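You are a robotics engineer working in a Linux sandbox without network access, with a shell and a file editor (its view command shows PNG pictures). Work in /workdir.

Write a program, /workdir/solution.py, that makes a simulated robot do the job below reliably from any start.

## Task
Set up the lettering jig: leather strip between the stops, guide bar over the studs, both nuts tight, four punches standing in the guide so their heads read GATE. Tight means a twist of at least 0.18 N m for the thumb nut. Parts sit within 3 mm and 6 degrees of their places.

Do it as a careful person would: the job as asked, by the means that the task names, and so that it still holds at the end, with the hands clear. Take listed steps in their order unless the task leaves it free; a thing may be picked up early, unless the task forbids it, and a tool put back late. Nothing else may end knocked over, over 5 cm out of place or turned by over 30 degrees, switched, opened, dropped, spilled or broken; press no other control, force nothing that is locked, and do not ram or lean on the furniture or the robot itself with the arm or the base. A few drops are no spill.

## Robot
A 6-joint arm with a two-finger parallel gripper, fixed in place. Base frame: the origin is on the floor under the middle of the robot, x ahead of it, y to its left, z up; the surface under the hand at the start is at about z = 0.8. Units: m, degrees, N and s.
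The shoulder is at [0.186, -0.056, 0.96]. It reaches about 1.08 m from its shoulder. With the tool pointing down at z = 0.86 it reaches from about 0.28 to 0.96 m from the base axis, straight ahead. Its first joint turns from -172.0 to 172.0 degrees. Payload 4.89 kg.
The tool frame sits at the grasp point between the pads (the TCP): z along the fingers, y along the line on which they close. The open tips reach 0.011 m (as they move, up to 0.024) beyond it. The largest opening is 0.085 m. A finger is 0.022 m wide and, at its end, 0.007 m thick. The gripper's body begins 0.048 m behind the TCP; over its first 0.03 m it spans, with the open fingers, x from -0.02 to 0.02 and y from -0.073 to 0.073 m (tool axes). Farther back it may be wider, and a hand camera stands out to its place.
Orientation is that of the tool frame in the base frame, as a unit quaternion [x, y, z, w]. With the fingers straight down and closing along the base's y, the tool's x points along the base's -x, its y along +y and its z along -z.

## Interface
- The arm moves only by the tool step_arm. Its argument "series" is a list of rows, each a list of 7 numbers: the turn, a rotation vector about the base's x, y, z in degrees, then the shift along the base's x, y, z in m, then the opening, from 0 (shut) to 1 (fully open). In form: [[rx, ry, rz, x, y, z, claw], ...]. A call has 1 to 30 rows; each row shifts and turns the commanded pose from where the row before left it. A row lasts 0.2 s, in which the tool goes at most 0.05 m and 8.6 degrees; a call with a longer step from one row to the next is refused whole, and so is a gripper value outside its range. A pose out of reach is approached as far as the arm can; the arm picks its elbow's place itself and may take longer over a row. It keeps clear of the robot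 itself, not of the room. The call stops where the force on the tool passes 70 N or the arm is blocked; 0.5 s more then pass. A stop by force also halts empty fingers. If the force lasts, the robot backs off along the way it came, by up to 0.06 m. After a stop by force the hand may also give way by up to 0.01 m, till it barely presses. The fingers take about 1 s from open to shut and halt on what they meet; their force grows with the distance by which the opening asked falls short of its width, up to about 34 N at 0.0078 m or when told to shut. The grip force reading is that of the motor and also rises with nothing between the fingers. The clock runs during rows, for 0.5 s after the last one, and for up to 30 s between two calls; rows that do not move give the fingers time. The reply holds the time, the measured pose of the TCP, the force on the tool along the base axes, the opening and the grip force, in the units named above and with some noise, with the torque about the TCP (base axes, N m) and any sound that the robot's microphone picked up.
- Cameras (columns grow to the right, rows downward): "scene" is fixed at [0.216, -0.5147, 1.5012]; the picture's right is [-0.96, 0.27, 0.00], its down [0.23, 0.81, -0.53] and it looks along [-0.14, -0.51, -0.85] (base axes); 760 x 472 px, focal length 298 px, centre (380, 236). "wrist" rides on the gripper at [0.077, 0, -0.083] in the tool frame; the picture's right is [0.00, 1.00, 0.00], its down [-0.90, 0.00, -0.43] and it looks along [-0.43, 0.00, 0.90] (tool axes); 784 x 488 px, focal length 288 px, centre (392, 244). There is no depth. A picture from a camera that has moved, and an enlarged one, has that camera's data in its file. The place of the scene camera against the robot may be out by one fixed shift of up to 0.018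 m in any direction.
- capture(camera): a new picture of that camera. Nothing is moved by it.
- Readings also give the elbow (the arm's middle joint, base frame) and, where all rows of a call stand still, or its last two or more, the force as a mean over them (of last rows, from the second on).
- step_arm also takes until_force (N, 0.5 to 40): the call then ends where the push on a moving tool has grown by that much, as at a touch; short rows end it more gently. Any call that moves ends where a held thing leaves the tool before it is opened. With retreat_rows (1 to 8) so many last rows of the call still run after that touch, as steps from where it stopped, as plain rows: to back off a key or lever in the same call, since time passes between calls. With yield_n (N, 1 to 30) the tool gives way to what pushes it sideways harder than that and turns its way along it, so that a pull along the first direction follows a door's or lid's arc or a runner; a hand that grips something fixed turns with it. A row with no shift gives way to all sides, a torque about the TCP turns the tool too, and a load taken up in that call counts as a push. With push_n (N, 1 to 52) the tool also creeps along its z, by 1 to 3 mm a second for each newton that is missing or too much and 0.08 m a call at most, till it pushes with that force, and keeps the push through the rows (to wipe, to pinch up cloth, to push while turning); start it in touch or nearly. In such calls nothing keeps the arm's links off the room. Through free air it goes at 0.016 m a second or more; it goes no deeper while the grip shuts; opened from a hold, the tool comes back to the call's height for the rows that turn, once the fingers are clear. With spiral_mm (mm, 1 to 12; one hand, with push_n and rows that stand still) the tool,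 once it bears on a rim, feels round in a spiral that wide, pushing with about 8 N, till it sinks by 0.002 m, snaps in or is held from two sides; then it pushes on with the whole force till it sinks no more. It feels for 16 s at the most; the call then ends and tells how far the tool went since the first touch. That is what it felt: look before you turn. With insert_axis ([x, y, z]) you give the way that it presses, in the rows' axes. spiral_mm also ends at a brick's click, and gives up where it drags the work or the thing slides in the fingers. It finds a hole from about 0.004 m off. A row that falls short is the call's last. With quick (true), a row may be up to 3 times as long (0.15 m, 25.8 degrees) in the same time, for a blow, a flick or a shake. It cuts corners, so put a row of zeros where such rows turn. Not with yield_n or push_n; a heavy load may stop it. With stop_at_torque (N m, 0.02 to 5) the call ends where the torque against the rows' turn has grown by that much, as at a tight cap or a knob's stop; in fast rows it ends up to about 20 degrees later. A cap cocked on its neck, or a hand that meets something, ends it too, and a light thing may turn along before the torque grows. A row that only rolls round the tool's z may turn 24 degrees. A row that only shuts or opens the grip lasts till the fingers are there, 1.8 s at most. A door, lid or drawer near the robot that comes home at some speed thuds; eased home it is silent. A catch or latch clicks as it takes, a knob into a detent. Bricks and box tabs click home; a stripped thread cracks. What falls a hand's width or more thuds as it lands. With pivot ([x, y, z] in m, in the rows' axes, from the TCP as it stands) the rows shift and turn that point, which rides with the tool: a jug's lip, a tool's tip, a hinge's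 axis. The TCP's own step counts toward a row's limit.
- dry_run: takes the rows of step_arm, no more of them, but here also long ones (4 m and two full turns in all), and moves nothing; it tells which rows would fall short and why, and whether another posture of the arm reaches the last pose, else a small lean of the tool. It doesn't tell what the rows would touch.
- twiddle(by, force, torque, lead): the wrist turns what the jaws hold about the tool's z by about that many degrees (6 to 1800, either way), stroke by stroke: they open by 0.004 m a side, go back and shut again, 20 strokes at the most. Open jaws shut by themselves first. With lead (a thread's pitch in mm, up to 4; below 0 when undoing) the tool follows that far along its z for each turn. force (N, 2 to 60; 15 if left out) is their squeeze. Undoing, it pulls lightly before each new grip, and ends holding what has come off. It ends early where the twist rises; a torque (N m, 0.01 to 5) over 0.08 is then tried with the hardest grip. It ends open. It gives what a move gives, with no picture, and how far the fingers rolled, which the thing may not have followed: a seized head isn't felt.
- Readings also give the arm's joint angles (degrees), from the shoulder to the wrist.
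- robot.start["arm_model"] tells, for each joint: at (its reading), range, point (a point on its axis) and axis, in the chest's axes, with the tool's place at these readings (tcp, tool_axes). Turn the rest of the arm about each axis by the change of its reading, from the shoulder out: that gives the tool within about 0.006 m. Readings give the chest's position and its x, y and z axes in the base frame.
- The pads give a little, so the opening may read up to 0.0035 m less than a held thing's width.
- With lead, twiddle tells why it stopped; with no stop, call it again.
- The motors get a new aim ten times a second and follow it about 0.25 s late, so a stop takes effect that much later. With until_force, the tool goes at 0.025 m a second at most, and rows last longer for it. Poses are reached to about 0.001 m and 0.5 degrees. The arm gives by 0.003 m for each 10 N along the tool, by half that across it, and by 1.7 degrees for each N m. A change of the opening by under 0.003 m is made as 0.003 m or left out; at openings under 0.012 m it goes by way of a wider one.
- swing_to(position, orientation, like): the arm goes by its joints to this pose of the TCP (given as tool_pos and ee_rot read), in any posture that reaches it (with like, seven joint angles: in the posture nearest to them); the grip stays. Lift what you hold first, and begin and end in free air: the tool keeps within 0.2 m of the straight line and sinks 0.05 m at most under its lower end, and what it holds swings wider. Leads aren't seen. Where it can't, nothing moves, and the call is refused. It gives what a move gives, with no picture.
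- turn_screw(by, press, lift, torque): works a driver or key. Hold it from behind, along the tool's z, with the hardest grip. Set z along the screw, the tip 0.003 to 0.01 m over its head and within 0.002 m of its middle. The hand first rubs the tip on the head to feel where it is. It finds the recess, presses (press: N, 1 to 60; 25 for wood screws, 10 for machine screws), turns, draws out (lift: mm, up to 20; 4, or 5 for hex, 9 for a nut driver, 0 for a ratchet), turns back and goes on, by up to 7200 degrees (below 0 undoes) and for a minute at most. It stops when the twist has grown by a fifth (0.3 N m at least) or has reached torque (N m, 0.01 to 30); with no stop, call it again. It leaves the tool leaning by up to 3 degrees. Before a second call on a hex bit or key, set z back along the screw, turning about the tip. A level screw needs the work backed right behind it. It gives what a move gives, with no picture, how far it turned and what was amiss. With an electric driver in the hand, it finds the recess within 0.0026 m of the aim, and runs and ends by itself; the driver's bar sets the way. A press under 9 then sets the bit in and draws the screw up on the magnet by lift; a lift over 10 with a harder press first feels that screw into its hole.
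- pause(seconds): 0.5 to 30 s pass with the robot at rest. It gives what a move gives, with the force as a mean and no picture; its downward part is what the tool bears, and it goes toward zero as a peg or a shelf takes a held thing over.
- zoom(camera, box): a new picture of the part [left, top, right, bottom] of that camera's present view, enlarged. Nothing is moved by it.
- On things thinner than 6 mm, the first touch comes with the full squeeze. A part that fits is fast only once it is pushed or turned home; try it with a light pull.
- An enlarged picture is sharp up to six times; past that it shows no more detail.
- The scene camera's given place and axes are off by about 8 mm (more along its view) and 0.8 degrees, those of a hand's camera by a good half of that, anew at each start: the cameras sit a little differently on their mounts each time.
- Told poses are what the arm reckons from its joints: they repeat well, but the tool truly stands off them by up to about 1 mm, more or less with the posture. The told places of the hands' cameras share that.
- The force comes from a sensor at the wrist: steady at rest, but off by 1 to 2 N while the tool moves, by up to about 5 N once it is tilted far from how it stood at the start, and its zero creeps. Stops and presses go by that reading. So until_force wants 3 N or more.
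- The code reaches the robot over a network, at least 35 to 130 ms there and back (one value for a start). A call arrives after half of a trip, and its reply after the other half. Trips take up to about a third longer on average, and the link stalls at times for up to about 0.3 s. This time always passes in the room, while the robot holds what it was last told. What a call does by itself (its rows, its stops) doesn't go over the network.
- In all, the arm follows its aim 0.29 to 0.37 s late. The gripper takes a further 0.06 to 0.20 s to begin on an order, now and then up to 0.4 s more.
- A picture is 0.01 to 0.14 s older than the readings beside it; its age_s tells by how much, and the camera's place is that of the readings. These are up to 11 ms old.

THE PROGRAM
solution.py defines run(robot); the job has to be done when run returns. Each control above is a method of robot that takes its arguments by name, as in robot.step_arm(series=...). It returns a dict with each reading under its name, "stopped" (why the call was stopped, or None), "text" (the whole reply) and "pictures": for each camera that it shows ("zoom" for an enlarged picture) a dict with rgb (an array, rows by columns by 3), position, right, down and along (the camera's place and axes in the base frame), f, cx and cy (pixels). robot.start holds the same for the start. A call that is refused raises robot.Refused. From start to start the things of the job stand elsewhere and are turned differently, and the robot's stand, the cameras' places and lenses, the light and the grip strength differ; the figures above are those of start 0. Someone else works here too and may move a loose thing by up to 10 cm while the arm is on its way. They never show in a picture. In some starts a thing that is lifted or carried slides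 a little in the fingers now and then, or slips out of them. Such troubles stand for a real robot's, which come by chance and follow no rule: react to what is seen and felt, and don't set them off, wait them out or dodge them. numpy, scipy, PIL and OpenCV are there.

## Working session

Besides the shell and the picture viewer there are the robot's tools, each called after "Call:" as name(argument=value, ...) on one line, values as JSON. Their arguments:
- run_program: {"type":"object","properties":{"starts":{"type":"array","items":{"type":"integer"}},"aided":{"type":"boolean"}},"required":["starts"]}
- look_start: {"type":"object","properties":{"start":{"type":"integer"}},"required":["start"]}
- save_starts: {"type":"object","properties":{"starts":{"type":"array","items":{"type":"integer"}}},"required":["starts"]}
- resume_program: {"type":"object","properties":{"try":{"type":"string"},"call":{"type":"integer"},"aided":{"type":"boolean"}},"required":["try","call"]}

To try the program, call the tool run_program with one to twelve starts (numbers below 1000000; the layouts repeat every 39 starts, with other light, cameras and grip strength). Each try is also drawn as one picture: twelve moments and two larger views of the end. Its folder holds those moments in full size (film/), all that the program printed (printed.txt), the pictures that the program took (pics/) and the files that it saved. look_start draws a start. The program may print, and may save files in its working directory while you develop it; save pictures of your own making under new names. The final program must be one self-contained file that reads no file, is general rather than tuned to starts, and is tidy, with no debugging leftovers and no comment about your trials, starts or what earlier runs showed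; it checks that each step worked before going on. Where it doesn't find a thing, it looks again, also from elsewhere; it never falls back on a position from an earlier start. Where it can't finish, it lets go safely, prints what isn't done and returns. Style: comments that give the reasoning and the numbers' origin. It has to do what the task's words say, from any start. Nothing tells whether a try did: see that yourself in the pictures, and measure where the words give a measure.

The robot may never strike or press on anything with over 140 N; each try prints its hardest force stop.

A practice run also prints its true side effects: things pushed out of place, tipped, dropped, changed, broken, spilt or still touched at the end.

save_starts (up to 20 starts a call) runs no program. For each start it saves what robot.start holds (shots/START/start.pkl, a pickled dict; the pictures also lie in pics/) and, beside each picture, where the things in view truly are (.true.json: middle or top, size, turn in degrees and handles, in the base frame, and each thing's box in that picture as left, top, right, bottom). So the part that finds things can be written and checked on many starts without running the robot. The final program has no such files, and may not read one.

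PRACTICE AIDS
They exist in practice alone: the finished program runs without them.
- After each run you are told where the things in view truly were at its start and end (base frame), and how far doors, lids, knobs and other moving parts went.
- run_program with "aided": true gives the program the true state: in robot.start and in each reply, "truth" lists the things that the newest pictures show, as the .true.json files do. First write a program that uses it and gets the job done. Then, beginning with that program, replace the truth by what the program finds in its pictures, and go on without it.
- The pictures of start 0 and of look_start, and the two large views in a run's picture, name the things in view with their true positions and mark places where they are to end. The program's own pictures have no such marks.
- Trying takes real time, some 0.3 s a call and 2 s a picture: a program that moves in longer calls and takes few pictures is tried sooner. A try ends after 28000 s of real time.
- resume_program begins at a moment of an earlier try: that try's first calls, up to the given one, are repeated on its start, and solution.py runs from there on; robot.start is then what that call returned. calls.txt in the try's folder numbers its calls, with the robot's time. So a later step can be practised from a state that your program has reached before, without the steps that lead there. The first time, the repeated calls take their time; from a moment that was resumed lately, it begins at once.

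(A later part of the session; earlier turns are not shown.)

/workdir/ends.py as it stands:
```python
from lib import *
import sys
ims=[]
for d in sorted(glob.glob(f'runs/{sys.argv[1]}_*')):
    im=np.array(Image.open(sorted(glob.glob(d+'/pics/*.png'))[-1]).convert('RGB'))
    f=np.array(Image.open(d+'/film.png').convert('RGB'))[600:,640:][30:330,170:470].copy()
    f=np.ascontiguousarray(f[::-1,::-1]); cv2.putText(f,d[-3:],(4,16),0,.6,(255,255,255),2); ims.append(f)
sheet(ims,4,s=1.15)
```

Call:
run_program(starts=[169,170,171,172,173,174,175,176,177,178,179,180])

```text
start 169: the program ran to its end; ended at 951 s after 402 calls; force stops 0; side effects: none; picture: runs/050_start169/film.png
truly, at the start (base frame, m): lettering jig middle [0.545, -0.569, 0.826], turned 117.0 degrees; leather strip middle [0.356, -0.416, 0.812], turned -106.0 degrees; guide bar middle [0.578, -0.409, 0.809], turned 168.0 degrees; letter punch middle [0.667, -0.631, 0.835], turned -175.0 degrees; letter punch middle [0.663, -0.584, 0.835], turned -175.0 degrees; letter punch middle [0.714, -0.628, 0.835], turned -175.0 degrees; letter punch middle [0.711, -0.58, 0.835], turned -175.0 degrees; thumb nut middle [0.421, -0.427, 0.808], turned -4.0 degrees; thumb nut middle [0.356, -0.561, 0.808], turned 153.0 degrees; wooden rest middle [0.356, -0.416, 0.805], turned -106.0 degrees; badge blank middle [0.246, -0.651, 0.803], turned 171.0 degrees; badge blank middle [0.177, -0.64, 0.803], turned 171.0 degrees; leather key fob middle [0.309, -0.763, 0.802], turned 171.0 degrees; leather key fob middle [0.368, -0.773, 0.802], turned 171.0 degrees; leather key fob middle [0.427, -0.783, 0.802], turned 171.0 degrees; pencil middle [0.521, -0.798, 0.895], turned -9.0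 degrees
truly, at the end (base frame, m): lettering jig middle [0.545, -0.569, 0.826], turned 117.0 degrees; leather strip middle [0.544, -0.569, 0.817], turned -64.0 degrees; guide bar middle [0.544, -0.569, 0.828], turned 116.0 degrees; letter punch middle [0.562, -0.603, 0.849], turned 116.0 degrees; letter punch middle [0.55, -0.58, 0.849], turned 116.0 degrees; letter punch middle [0.539, -0.557, 0.849], turned 116.0 degrees; letter punch middle [0.527, -0.534, 0.849], turned 116.0 degrees; thumb nut middle [0.578, -0.635, 0.845], turned -67.0 degrees; thumb nut middle [0.511, -0.503, 0.845], turned 144.0 degrees; punch rack middle [0.689, -0.606, 0.81], turned -176.0 degrees; pencil middle [0.521, -0.798, 0.895], turned -9.0 degrees; wooden rest middle [0.356, -0.416, 0.805], turned -106.0 degrees; pencil stand middle [0.565, -0.805, 0.825], turned 171.0 degrees; leather key fob middle [0.427, -0.783, 0.802], turned 171.0 degrees; leather key fob middle [0.368, -0.773, 0.802], turned 171.0 degrees; laminating pouch middle [0.825, -0.585, 0.8], turned 171.0 degrees

start 170: the program ran to its end; ended at 940 s after 414 calls; force stops 0; side effects: none; picture: runs/050_start170/film.png
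truly, at the start (base frame, m): lettering jig middle [0.654, -0.52, 0.826], turned -170.0 degrees; leather strip middle [0.44, -0.542, 0.812], turned -70.0 degrees; guide bar middle [0.622, -0.39, 0.809], turned -154.0 degrees; letter punch middle [0.812, -0.463, 0.835], turned -137.0 degrees; letter punch middle [0.779, -0.427, 0.835], turned -137.0 degrees; letter punch middle [0.847, -0.43, 0.835], turned -137.0 degrees; letter punch middle [0.814, -0.395, 0.835], turned -137.0 degrees; thumb nut middle [0.663, -0.633, 0.808], turned 43.0 degrees; thumb nut middle [0.495, -0.626, 0.808], turned 42.0 degrees
truly, at the end (base frame, m): lettering jig middle [0.654, -0.52, 0.826], turned -170.0 degrees; leather strip middle [0.653, -0.521, 0.817], turned 10.0 degrees; guide bar middle [0.654, -0.52, 0.828], turned -170.0 degrees; letter punch middle [0.693, -0.514, 0.849], turned -170.0 degrees; letter punch middle [0.668, -0.518, 0.849], turned -170.0 degrees; letter punch middle [0.641, -0.523, 0.849], turned -170.0 degrees; letter punch middle [0.616, -0.527, 0.849], turned -170.0 degrees; thumb nut middle [0.727, -0.507, 0.845], turned 1.0 degrees; thumb nut middle [0.581, -0.533, 0.845], turned 19.0 degrees; pencil middle [0.75, -0.742, 0.895], turned 10.0 degrees; punch rack middle [0.813, -0.429, 0.81], turned -137.0 degrees; wooden rest middle [0.44, -0.542, 0.805], turned -70.0 degrees; pencil middle [0.794, -0.734, 0.895], turned 10.0 degrees; leather key fob middle [0.656, -0.759, 0.802], turned -170.0 degrees; pencil middle [0.838, -0.726, 0.895], turned 10.0 degrees; pencil stand middle [0.794, -0.734, 0.825], turned -170.0 degrees

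start 171: the program ran to its end; ended at 989 s after 452 calls; force stops 0; side effects: none; picture: runs/050_start171/film.png
truly, at the start (base frame, m): lettering jig middle [0.529, -0.53, 0.826], turned 177.0 degrees; leather strip middle [0.308, -0.464, 0.812], turned 5.0 degrees; guide bar middle [0.607, -0.4, 0.809], turned 156.0 degrees; letter punch middle [0.688, -0.58, 0.835], turned -179.0 degrees; letter punch middle [0.687, -0.532, 0.835], turned -179.0 degrees; letter punch middle [0.736, -0.579, 0.835], turned -179.0 degrees; letter punch middle [0.735, -0.531, 0.835], turned -179.0 degrees; thumb nut middle [0.355, -0.538, 0.808], turned 12.0 degrees; thumb nut middle [0.428, -0.644, 0.808], turned -8.0 degrees; wooden rest middle [0.305, -0.445, 0.805], turned -80.0 degrees; badge blank middle [0.283, -0.654, 0.803], turned 177.0 degrees; badge blank middle [0.213, -0.651, 0.803], turned 177.0 degrees; badge blank middle [0.143, -0.648, 0.803], turned 177.0 degrees
truly, at the end (base frame, m): lettering jig middle [0.529, -0.529, 0.826], turned 177.0 degrees; leather strip middle [0.529, -0.53, 0.817], turned -3.0 degrees; guide bar middle [0.529, -0.529, 0.828], turned 177.0 degrees; letter punch middle [0.568, -0.532, 0.849], turned 177.0 degrees; letter punch middle [0.542, -0.53, 0.849], turned 177.0 degrees; letter punch middle [0.516, -0.529, 0.849], turned 177.0 degrees; letter punch middle [0.49, -0.527, 0.849], turned 177.0 degrees; thumb nut middle [0.455, -0.526, 0.845], turned -17.0 degrees; thumb nut middle [0.603, -0.533, 0.845], turned -32.0 degrees; punch rack middle [0.712, -0.555, 0.81], turned -179.0 degrees; pencil middle [0.573, -0.767, 0.895], turned -3.0 degrees; pencil middle [0.618, -0.769, 0.895], turned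 -3.0 degrees; wooden rest middle [0.305, -0.444, 0.805], turned -80.0 degrees; leather key fob middle [0.478, -0.763, 0.802], turned 177.0 degrees; pencil middle [0.663, -0.771, 0.895], turned -3.0 degrees; pencil stand middle [0.618, -0.769, 0.825], turned 177.0 degrees
truly, parts that move: laminator power switch slides from 0 (shut) to 14 (open) mm: 0 at the start, 0 to 0 on the way, 0 at the end
trouble: a part slipped out of the fingers

start 172: the program ran to its end; ended at 1032 s after 459 calls; force stops 0; side effects: none; picture: runs/050_start172/film.png
truly, at the start (base frame, m): lettering jig middle [0.342, 0.665, 0.826], turned -98.0 degrees; leather strip middle [0.247, 0.432, 0.812], turned -26.0 degrees; guide bar middle [0.191, 0.68, 0.809], turned 125.0 degrees; letter punch middle [0.382, 0.839, 0.835], turned -73.0 degrees; letter punch middle [0.336, 0.825, 0.835], turned -73.0 degrees; letter punch middle [0.368, 0.885, 0.835], turned -73.0 degrees; letter punch middle [0.322, 0.871, 0.835], turned -73.0 degrees; thumb nut middle [0.431, 0.496, 0.808], turned 102.0 degrees; thumb nut middle [0.398, 0.399, 0.808], turned 145.0 degrees; badge blank middle [0.53, 0.286, 0.803], turned -81.0 degrees; booklet middle [0.568, 0.17, 0.802], turned -81.0 degrees; badge blank middle [0.519, 0.355, 0.803], turned -81.0 degrees; badge blank middle [0.509, 0.424, 0.803], turned -81.0 degrees; booklet middle [0.587, 0.047, 0.802], turned -81.0 degrees; badge press lever middle [0.881, 0.383, 1.073], turned to -0.0 degrees (shut 0.0, open 75.0); badge press ram middle [0.839, 0.414, 0.907], slid to -0.0 (shut 0.0, open 0.041)
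truly, at the end (base frame, m): lettering jig middle [0.342, 0.665, 0.826], turned -98.0 degrees; leather strip middle [0.342, 0.665, 0.817], turned 81.0 degrees; guide bar middle [0.342, 0.666, 0.828], turned 81.0 degrees; letter punch middle [0.348, 0.705, 0.849], turned -99.0 degrees; letter punch middle [0.344, 0.679, 0.849], turned -99.0 degrees; letter punch middle [0.34, 0.653, 0.849], turned -99.0 degrees; letter punch middle [0.336, 0.627, 0.849], turned -99.0 degrees; thumb nut middle [0.352, 0.739, 0.845], turned 69.0 degrees; thumb nut middle [0.331, 0.592, 0.845], turned 122.0 degrees; punch rack middle [0.352, 0.855, 0.81], turned -73.0 degrees; pencil middle [0.562, 0.731, 0.895], turned 99.0 degrees; pencil middle [0.555, 0.775, 0.895], turned 99.0 degrees; wooden rest middle [0.247, 0.432, 0.805], turned -26.0 degrees; pencil middle [0.549, 0.82, 0.895], turned 99.0 degrees; pencil stand middle [0.555, 0.775, 0.825], turned -81.0 degrees; leather key fob middle [0.577, 0.637, 0.802], turned -81.0 degrees
truly, parts that move: badge press lever turns from 0 (shut) to 75 (open) degrees: -0 at the start, -0 to -0 on the way, -0 at the end; badge press ram slides from 0 (shut) to 41 (open) mm: -0 at the start, -0 to -0 on the way, -0 at the end
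trouble: a part slipped out of the fingers

start 173: the program ran to its end; ended at 971 s after 425 calls; force stops 0; side effects: none; picture: runs/050_start173/film.png
truly, at the start (base frame, m): lettering jig middle [0.32, 0.649, 0.826], turned -125.0 degrees; leather strip middle [0.235, 0.392, 0.812], turned -11.0 degrees; guide bar middle [0.171, 0.601, 0.809], turned -77.0 degrees; letter punch middle [0.187, 0.769, 0.835], turned -80.0 degrees; letter punch middle [0.14, 0.761, 0.835], turned -80.0 degrees; letter punch middle [0.131, 0.808, 0.835], turned -80.0 degrees; thumb nut middle [0.404, 0.513, 0.808], turned 101.0 degrees; thumb nut middle [0.413, 0.416, 0.808], turned -74.0 degrees; punch rack middle [0.159, 0.789, 0.81], turned -80.0 degrees; wooden rest middle [0.235, 0.392, 0.805], turned -11.0 degrees
truly, at the end (base frame, m): lettering jig middle [0.32, 0.649, 0.826], turned -125.0 degrees; leather strip middle [0.32, 0.649, 0.817], turned 54.0 degrees; guide bar middle [0.32, 0.648, 0.828], turned -126.0 degrees; letter punch middle [0.343, 0.68, 0.849], turned -126.0 degrees; letter punch middle [0.328, 0.659, 0.849], turned -126.0 degrees; letter punch middle [0.312, 0.638, 0.849], turned -126.0 degrees; letter punch middle [0.297, 0.617, 0.849], turned -126.0 degrees; thumb nut middle [0.363, 0.709, 0.845], turned 54.0 degrees; thumb nut middle [0.277, 0.589, 0.845], turned -93.0 degrees; pencil middle [0.525, 0.731, 0.895], turned 104.0 degrees; punch rack middle [0.159, 0.789, 0.81], turned -80.0 degrees; pencil middle [0.514, 0.775, 0.895], turned 104.0 degrees; pencil middle [0.504, 0.818, 0.895], turned 104.0 degrees; pencil stand middle [0.514, 0.775, 0.825], turned -76.0 degrees; leather key fob middle [0.547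, 0.639, 0.802], turned -76.0 degrees; wooden rest middle [0.235, 0.392, 0.805], turned -11.0 degrees

start 174: the program ran to its end; ended at 985 s after 427 calls; force stops 0; side effects: none; picture: runs/050_start174/film.png
truly, at the start (base frame, m): lettering jig middle [0.645, -0.482, 0.826], turned -176.0 degrees; leather strip middle [0.44, -0.387, 0.812], turned -103.0 degrees; guide bar middle [0.674, -0.387, 0.809], turned -8.0 degrees; letter punch middle [0.817, -0.38, 0.835], turned 172.0 degrees; letter punch middle [0.824, -0.332, 0.835], turned 172.0 degrees; letter punch middle [0.865, -0.386, 0.835], turned 172.0 degrees; letter punch middle [0.871, -0.339, 0.835], turned 172.0 degrees; thumb nut middle [0.54, -0.366, 0.808], turned 11.0 degrees; thumb nut middle [0.421, -0.545, 0.808], turned 166.0 degrees; wooden rest middle [0.44, -0.387, 0.805], turned -103.0 degrees; badge blank middle [0.345, -0.637, 0.803], turned -176.0 degrees; badge blank middle [0.414, -0.633, 0.803], turned -176.0 degrees; badge blank middle [0.275, -0.642, 0.803], turned -176.0 degrees; booklet middle [0.156, -0.67, 0.802], turned -176.0 degrees
truly, at the end (base frame, m): lettering jig middle [0.645, -0.482, 0.826], turned -176.0 degrees; leather strip middle [0.645, -0.482, 0.817], turned 4.0 degrees; guide bar middle [0.645, -0.482, 0.828], turned 4.0 degrees; letter punch middle [0.684, -0.48, 0.849], turned -176.0 degrees; letter punch middle [0.658, -0.481, 0.849], turned -177.0 degrees; letter punch middle [0.632, -0.484, 0.849], turned -176.0 degrees; letter punch middle [0.607, -0.485, 0.849], turned -176.0 degrees; thumb nut middle [0.719, -0.477, 0.845], turned -52.0 degrees; thumb nut middle [0.571, -0.487, 0.845], turned 157.0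 degrees; pencil middle [0.715, -0.713, 0.895], turned 4.0 degrees; pencil middle [0.76, -0.71, 0.895], turned 4.0 degrees; wooden rest middle [0.44, -0.387, 0.805], turned -103.0 degrees; leather key fob middle [0.621, -0.719, 0.802], turned -176.0 degrees; pencil middle [0.805, -0.707, 0.895], turned 4.0 degrees; pencil stand middle [0.76, -0.71, 0.825], turned -176.0 degrees; leather key fob middle [0.561, -0.723, 0.802], turned -176.0 degrees

start 175: the program ran to its end; ended at 1336 s after 651 calls; force stops 0; side effects: none; picture: runs/050_start175/film.png
truly, at the start (base frame, m): lettering jig middle [0.385, -0.693, 0.826], turned 168.0 degrees; leather strip middle [0.229, -0.68, 0.812], turned -69.0 degrees; guide bar middle [0.393, -0.551, 0.809], turned 135.0 degrees; letter punch middle [0.549, -0.62, 0.835], turned 151.0 degrees; letter punch middle [0.572, -0.578, 0.835], turned 151.0 degrees; letter punch middle [0.591, -0.644, 0.835], turned 151.0 degrees; letter punch middle [0.614, -0.602, 0.835], turned 151.0 degrees; thumb nut middle [0.34, -0.774, 0.808], turned 25.0 degrees; thumb nut middle [0.125, -0.702, 0.808], turned -13.0 degrees
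truly, at the end (base frame, m): lettering jig middle [0.386, -0.693, 0.826], turned 168.0 degrees; leather strip middle [0.385, -0.693, 0.817], turned -12.0 degrees; guide bar middle [0.385, -0.693, 0.828], turned 168.0 degrees; letter punch middle [0.423, -0.701, 0.849], turned 168.0 degrees; letter punch middle [0.398, -0.696, 0.849], turned 168.0 degrees; letter punch middle [0.372, -0.691, 0.849], turned 168.0 degrees; letter punch middle [0.347, -0.685, 0.849], turned 168.0 degrees; thumb nut middle [0.458, -0.708, 0.845], turned -29.0 degrees; thumb nut middle [0.313, -0.678, 0.845], turned -60.0 degrees; wooden rest middle [0.229, -0.68, 0.805], turned -69.0 degrees; pencil middle [0.391, -0.934, 0.895], turned -12.0 degrees; pencil middle [0.435, -0.944, 0.895], turned -12.0 degrees; punch rack middle [0.581, -0.611, 0.81], turned 151.0 degrees; leather key fob middle [0.298, -0.915, 0.802], turned 168.0 degrees; pencil middle [0.479, -0.953, 0.895], turned -12.0 degrees; pencil stand middle [0.435, -0.944, 0.825], turned 168.0 degrees
trouble: a part slipped out of the fingers
trouble: a part slipped out of the fingers
trouble: a part slipped out of the fingers
trouble: the fingers met something on the way down
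trouble: a part slipped out of the fingers

start 176: the program ran to its end; ended at 979 s after 456 calls; force stops 0; side effects: none; picture: runs/050_start176/film.png
truly, at the start (base frame, m): lettering jig middle [0.549, -0.582, 0.826], turned -64.0 degrees; leather strip middle [0.339, -0.456, 0.812], turned -69.0 degrees; guide bar middle [0.513, -0.42, 0.809], turned -177.0 degrees; letter punch middle [0.688, -0.517, 0.835], turned 177.0 degrees; letter punch middle [0.691, -0.469, 0.835], turned 177.0 degrees; letter punch middle [0.736, -0.52, 0.835], turned 177.0 degrees; letter punch middle [0.739, -0.472, 0.835], turned 177.0 degrees; thumb nut middle [0.352, -0.589, 0.808], turned 22.0 degrees; thumb nut middle [0.27, -0.522, 0.808], turned 18.0 degrees; wooden rest middle [0.339, -0.456, 0.805], turned -69.0 degrees
truly, at the end (base frame, m): lettering jig middle [0.549, -0.582, 0.826], turned -64.0 degrees; leather strip middle [0.548, -0.581, 0.817], turned -64.0 degrees; guide bar middle [0.549, -0.582, 0.828], turned 116.0 degrees; letter punch middle [0.566, -0.617, 0.849], turned 116.0 degrees; letter punch middle [0.554, -0.594, 0.849], turned 116.0 degrees; letter punch middle [0.543, -0.571, 0.849], turned 116.0 degrees; letter punch middle [0.532, -0.547, 0.849], turned 116.0 degrees; thumb nut middle [0.581, -0.648, 0.845], turned -22.0 degrees; thumb nut middle [0.516, -0.515, 0.845], turned 19.0 degrees; punch rack middle [0.713, -0.495, 0.81], turned 177.0 degrees; pencil middle [0.552, -0.805, 0.895], turned -1.0 degrees; pencil middle [0.597, -0.805, 0.895], turned -1.0 degrees; pencil middle [0.642, -0.805, 0.895], turned -1.0 degrees; pencil stand middle [0.597, -0.805, 0.825], turned 179.0 degrees; wooden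 rest middle [0.339, -0.456, 0.805], turned -69.0 degrees; leather key fob middle [0.457, -0.804, 0.802], turned 179.0 degrees
trouble: the fingers closed to 0 mm

start 177: the program ran to its end; ended at 958 s after 409 calls; force stops 0; side effects: none; picture: runs/050_start177/film.png
truly, at the start (base frame, m): lettering jig middle [0.396, -0.657, 0.826], turned 170.0 degrees; leather strip middle [0.243, -0.644, 0.812], turned -125.0 degrees; guide bar middle [0.412, -0.544, 0.809], turned 14.0 degrees; letter punch middle [0.547, -0.721, 0.835], turned 158.0 degrees; letter punch middle [0.564, -0.676, 0.835], turned 158.0 degrees; letter punch middle [0.591, -0.739, 0.835], turned 158.0 degrees; letter punch middle [0.609, -0.694, 0.835], turned 158.0 degrees; thumb nut middle [0.292, -0.753, 0.808], turned -3.0 degrees; thumb nut middle [0.229, -0.735, 0.808], turned -11.0 degrees; wooden rest middle [0.247, -0.626, 0.805], turned -121.0 degrees; punch rack middle [0.578, -0.708, 0.81], turned 158.0 degrees
truly, at the end (base frame, m): lettering jig middle [0.396, -0.657, 0.826], turned 170.0 degrees; leather strip middle [0.396, -0.657, 0.817], turned -11.0 degrees; guide bar middle [0.396, -0.657, 0.828], turned -10.0 degrees; letter punch middle [0.435, -0.664, 0.849], turned 170.0 degrees; letter punch middle [0.409, -0.659, 0.849], turned 170.0 degrees; letter punch middle [0.384, -0.655, 0.849], turned 170.0 degrees; letter punch middle [0.358, -0.65, 0.849], turned 170.0 degrees; thumb nut middle [0.469, -0.67, 0.845], turned -45.0 degrees; thumb nut middle [0.323, -0.644, 0.845], turned -39.0 degrees; wooden rest middle [0.247, -0.626, 0.805], turned -121.0 degrees; pencil middle [0.41, -0.898, 0.895], turned -10.0 degrees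; punch rack middle [0.578, -0.708, 0.81], turned 158.0 degrees; pencil middle [0.454, -0.906, 0.895], turned -10.0 degrees; leather key fob middle [0.316, -0.882, 0.802], turned 170.0 degrees; pencil middle [0.499, -0.914, 0.895], turned -10.0 degrees; pencil stand middle [0.454, -0.906, 0.825], turned 170.0 degrees

start 178: the program ran to its end; ended at 1022 s after 456 calls; force stops 0; side effects: none; picture: runs/050_start178/film.png
truly, at the start (base frame, m): lettering jig middle [0.582, -0.629, 0.826], turned 175.0 degrees; leather strip middle [0.438, -0.603, 0.812], turned -91.0 degrees; guide bar middle [0.579, -0.507, 0.809], turned 169.0 degrees; letter punch middle [0.737, -0.564, 0.835], turned 144.0 degrees; letter punch middle [0.765, -0.526, 0.835], turned 144.0 degrees; letter punch middle [0.776, -0.593, 0.835], turned 144.0 degrees; letter punch middle [0.804, -0.554, 0.835], turned 144.0 degrees; thumb nut middle [0.439, -0.737, 0.808], turned 122.0 degrees; thumb nut middle [0.354, -0.512, 0.808], turned 15.0 degrees; wooden rest middle [0.438, -0.603, 0.805], turned -91.0 degrees; badge blank middle [0.261, -0.734, 0.803], turned 175.0 degrees; badge blank middle [0.33, -0.74, 0.803], turned 175.0 degrees; badge blank middle [0.191, -0.727, 0.803], turned 175.0 degrees
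truly, at the end (base frame, m): lettering jig middle [0.582, -0.628, 0.826], turned 175.0 degrees; leather strip middle [0.582, -0.629, 0.817], turned -5.0 degrees; guide bar middle [0.582, -0.629, 0.828], turned 175.0 degrees; letter punch middle [0.621, -0.633, 0.849], turned 174.0 degrees; letter punch middle [0.595, -0.63, 0.849], turned 175.0 degrees; letter punch middle [0.57, -0.628, 0.849], turned 175.0 degrees; letter punch middle [0.544, -0.625, 0.849], turned 174.0 degrees; thumb nut middle [0.509, -0.621, 0.845], turned 105.0 degrees; thumb nut middle [0.656, -0.635, 0.845], turned -19.0 degrees; wooden rest middle [0.438, -0.603, 0.805], turned -91.0 degrees; pencil middle [0.615, -0.868, 0.895], turned -5.0 degrees; punch rack middle [0.771, -0.559, 0.81], turned 144.0 degrees; pencil middle [0.66, -0.872, 0.895], turned -5.0 degrees; leather key fob middle [0.52, -0.859, 0.802], turned 175.0 degrees; pencil middle [0.704, -0.876, 0.895], turned -5.0 degrees; pencil stand middle [0.66, -0.872, 0.825], turned 175.0 degrees

start 179: the program ran to its end; ended at 968 s after 417 calls; force stops 0; side effects: none; picture: runs/050_start179/film.png
truly, at the start (base frame, m): lettering jig middle [0.665, -0.315, 0.826], turned -166.0 degrees; leather strip middle [0.446, -0.277, 0.812], turned -36.0 degrees; guide bar middle [0.68, -0.211, 0.809], turned 2.0 degrees; letter punch middle [0.864, -0.339, 0.835], turned -145.0 degrees; letter punch middle [0.837, -0.3, 0.835], turned -145.0 degrees; letter punch middle [0.903, -0.311, 0.835], turned -145.0 degrees; letter punch middle [0.876, -0.272, 0.835], turned -145.0 degrees; thumb nut middle [0.639, -0.401, 0.808], turned 32.0 degrees; thumb nut middle [0.582, -0.421, 0.808], turned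 135.0 degrees; badge blank middle [0.328, -0.536, 0.803], turned -166.0 degrees; badge blank middle [0.396, -0.52, 0.803], turned -166.0 degrees; booklet middle [0.216, -0.584, 0.802], turned -166.0 degrees; badge blank middle [0.464, -0.503, 0.803], turned -166.0 degrees; leather key fob middle [0.565, -0.581, 0.802], turned -166.0 degrees; booklet middle [0.095, -0.613, 0.802], turned -166.0 degrees; wooden rest middle [0.431, -0.288, 0.805], turned -50.0 degrees
truly, at the end (base frame, m): lettering jig middle [0.666, -0.315, 0.826], turned -167.0 degrees; leather strip middle [0.666, -0.316, 0.817], turned 13.0 degrees; guide bar middle [0.665, -0.316, 0.828], turned 13.0 degrees; letter punch middle [0.703, -0.307, 0.849], turned -167.0 degrees; letter punch middle [0.677, -0.313, 0.849], turned -167.0 degrees; letter punch middle [0.652, -0.318, 0.849], turned -167.0 degrees; letter punch middle [0.627, -0.325, 0.849], turned -167.0 degrees; thumb nut middle [0.594, -0.332, 0.845], turned -3.0 degrees; thumb nut middle [0.738, -0.298, 0.845], turned 87.0 degrees; pencil middle [0.774, -0.531, 0.895], turned 14.0 degrees; punch rack middle [0.87, -0.305, 0.81], turned -145.0 degrees; pencil middle [0.818, -0.52, 0.895], turned 14.0 degrees; wooden rest middle [0.431, -0.288, 0.805], turned -50.0 degrees; leather key fob middle [0.682, -0.553, 0.802], turned -166.0 degrees; pencil middle [0.862, -0.51, 0.895], turned 14.0 degrees; pencil stand middle [0.818, -0.52, 0.825], turned -166.0 degrees
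truly, parts that move: laminator power switch slides from 0 (shut) to 14 (open) mm: 0 at the start, 0 to 0 on the way, 0 at the end

start 180: the program ran to its end; ended at 966 s after 408 calls; force stops 0; side effects: none; picture: runs/050_start180/film.png
truly, at the start (base frame, m): lettering jig middle [0.349, -0.601, 0.826], turned 168.0 degrees; leather strip middle [0.256, -0.465, 0.812], turned -78.0 degrees; guide bar middle [0.417, -0.489, 0.809], turned 137.0 degrees; letter punch middle [0.536, -0.538, 0.835], turned 153.0 degrees; letter punch middle [0.558, -0.495, 0.835], turned 153.0 degrees; letter punch middle [0.579, -0.56, 0.835], turned 153.0 degrees; letter punch middle [0.601, -0.517, 0.835], turned 153.0 degrees; thumb nut middle [0.208, -0.559, 0.808], turned 5.0 degrees; thumb nut middle [0.153, -0.491, 0.808], turned 88.0 degrees; wooden rest middle [0.256, -0.465, 0.805], turned -78.0 degrees; punch rack middle [0.569, -0.527, 0.81], turned 153.0 degrees
truly, at the end (base frame, m): lettering jig middle [0.349, -0.601, 0.826], turned 168.0 degrees; leather strip middle [0.349, -0.6, 0.817], turned -12.0 degrees; guide bar middle [0.349, -0.601, 0.828], turned 168.0 degrees; letter punch middle [0.387, -0.609, 0.849], turned 168.0 degrees; letter punch middle [0.361, -0.604, 0.849], turned 168.0 degrees; letter punch middle [0.336, -0.598, 0.849], turned 168.0 degrees; letter punch middle [0.311, -0.593, 0.849], turned 168.0 degrees; thumb nut middle [0.277, -0.586, 0.845], turned -23.0 degrees; thumb nut middle [0.422, -0.616, 0.845], turned 63.0 degrees; wooden rest middle [0.256, -0.465, 0.805], turned -78.0 degrees; pencil middle [0.378, -0.838, 0.895], turned -11.0 degrees; pencil middle [0.423, -0.846, 0.895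], turned -11.0 degrees; leather key fob middle [0.285, -0.82, 0.802], turned 169.0 degrees; leather key fob middle [0.226, -0.809, 0.802], turned 169.0 degrees; badge blank middle [0.107, -0.685, 0.803], turned 169.0 degrees; punch rack middle [0.569, -0.527, 0.81], turned 153.0 degrees
```

```bash
cd /workdir && python3 ends.py 050; grep -il "not done" runs/050_*/printed.txt; ls runs/050_start175; grep twiddle runs/050_start175/calls.txt | tail -8 | cut -c1-260
```

```text
calls.txt
film
film.png
pics
printed.txt
solution.py
258 586.2 s twiddle
278 658.0 s twiddle
280 670.9 s twiddle
287 721.6 s twiddle
294 749.8 s twiddle
301 774.2 s twiddle
308 796.1 s twiddle
315 819.7 s twiddle
```

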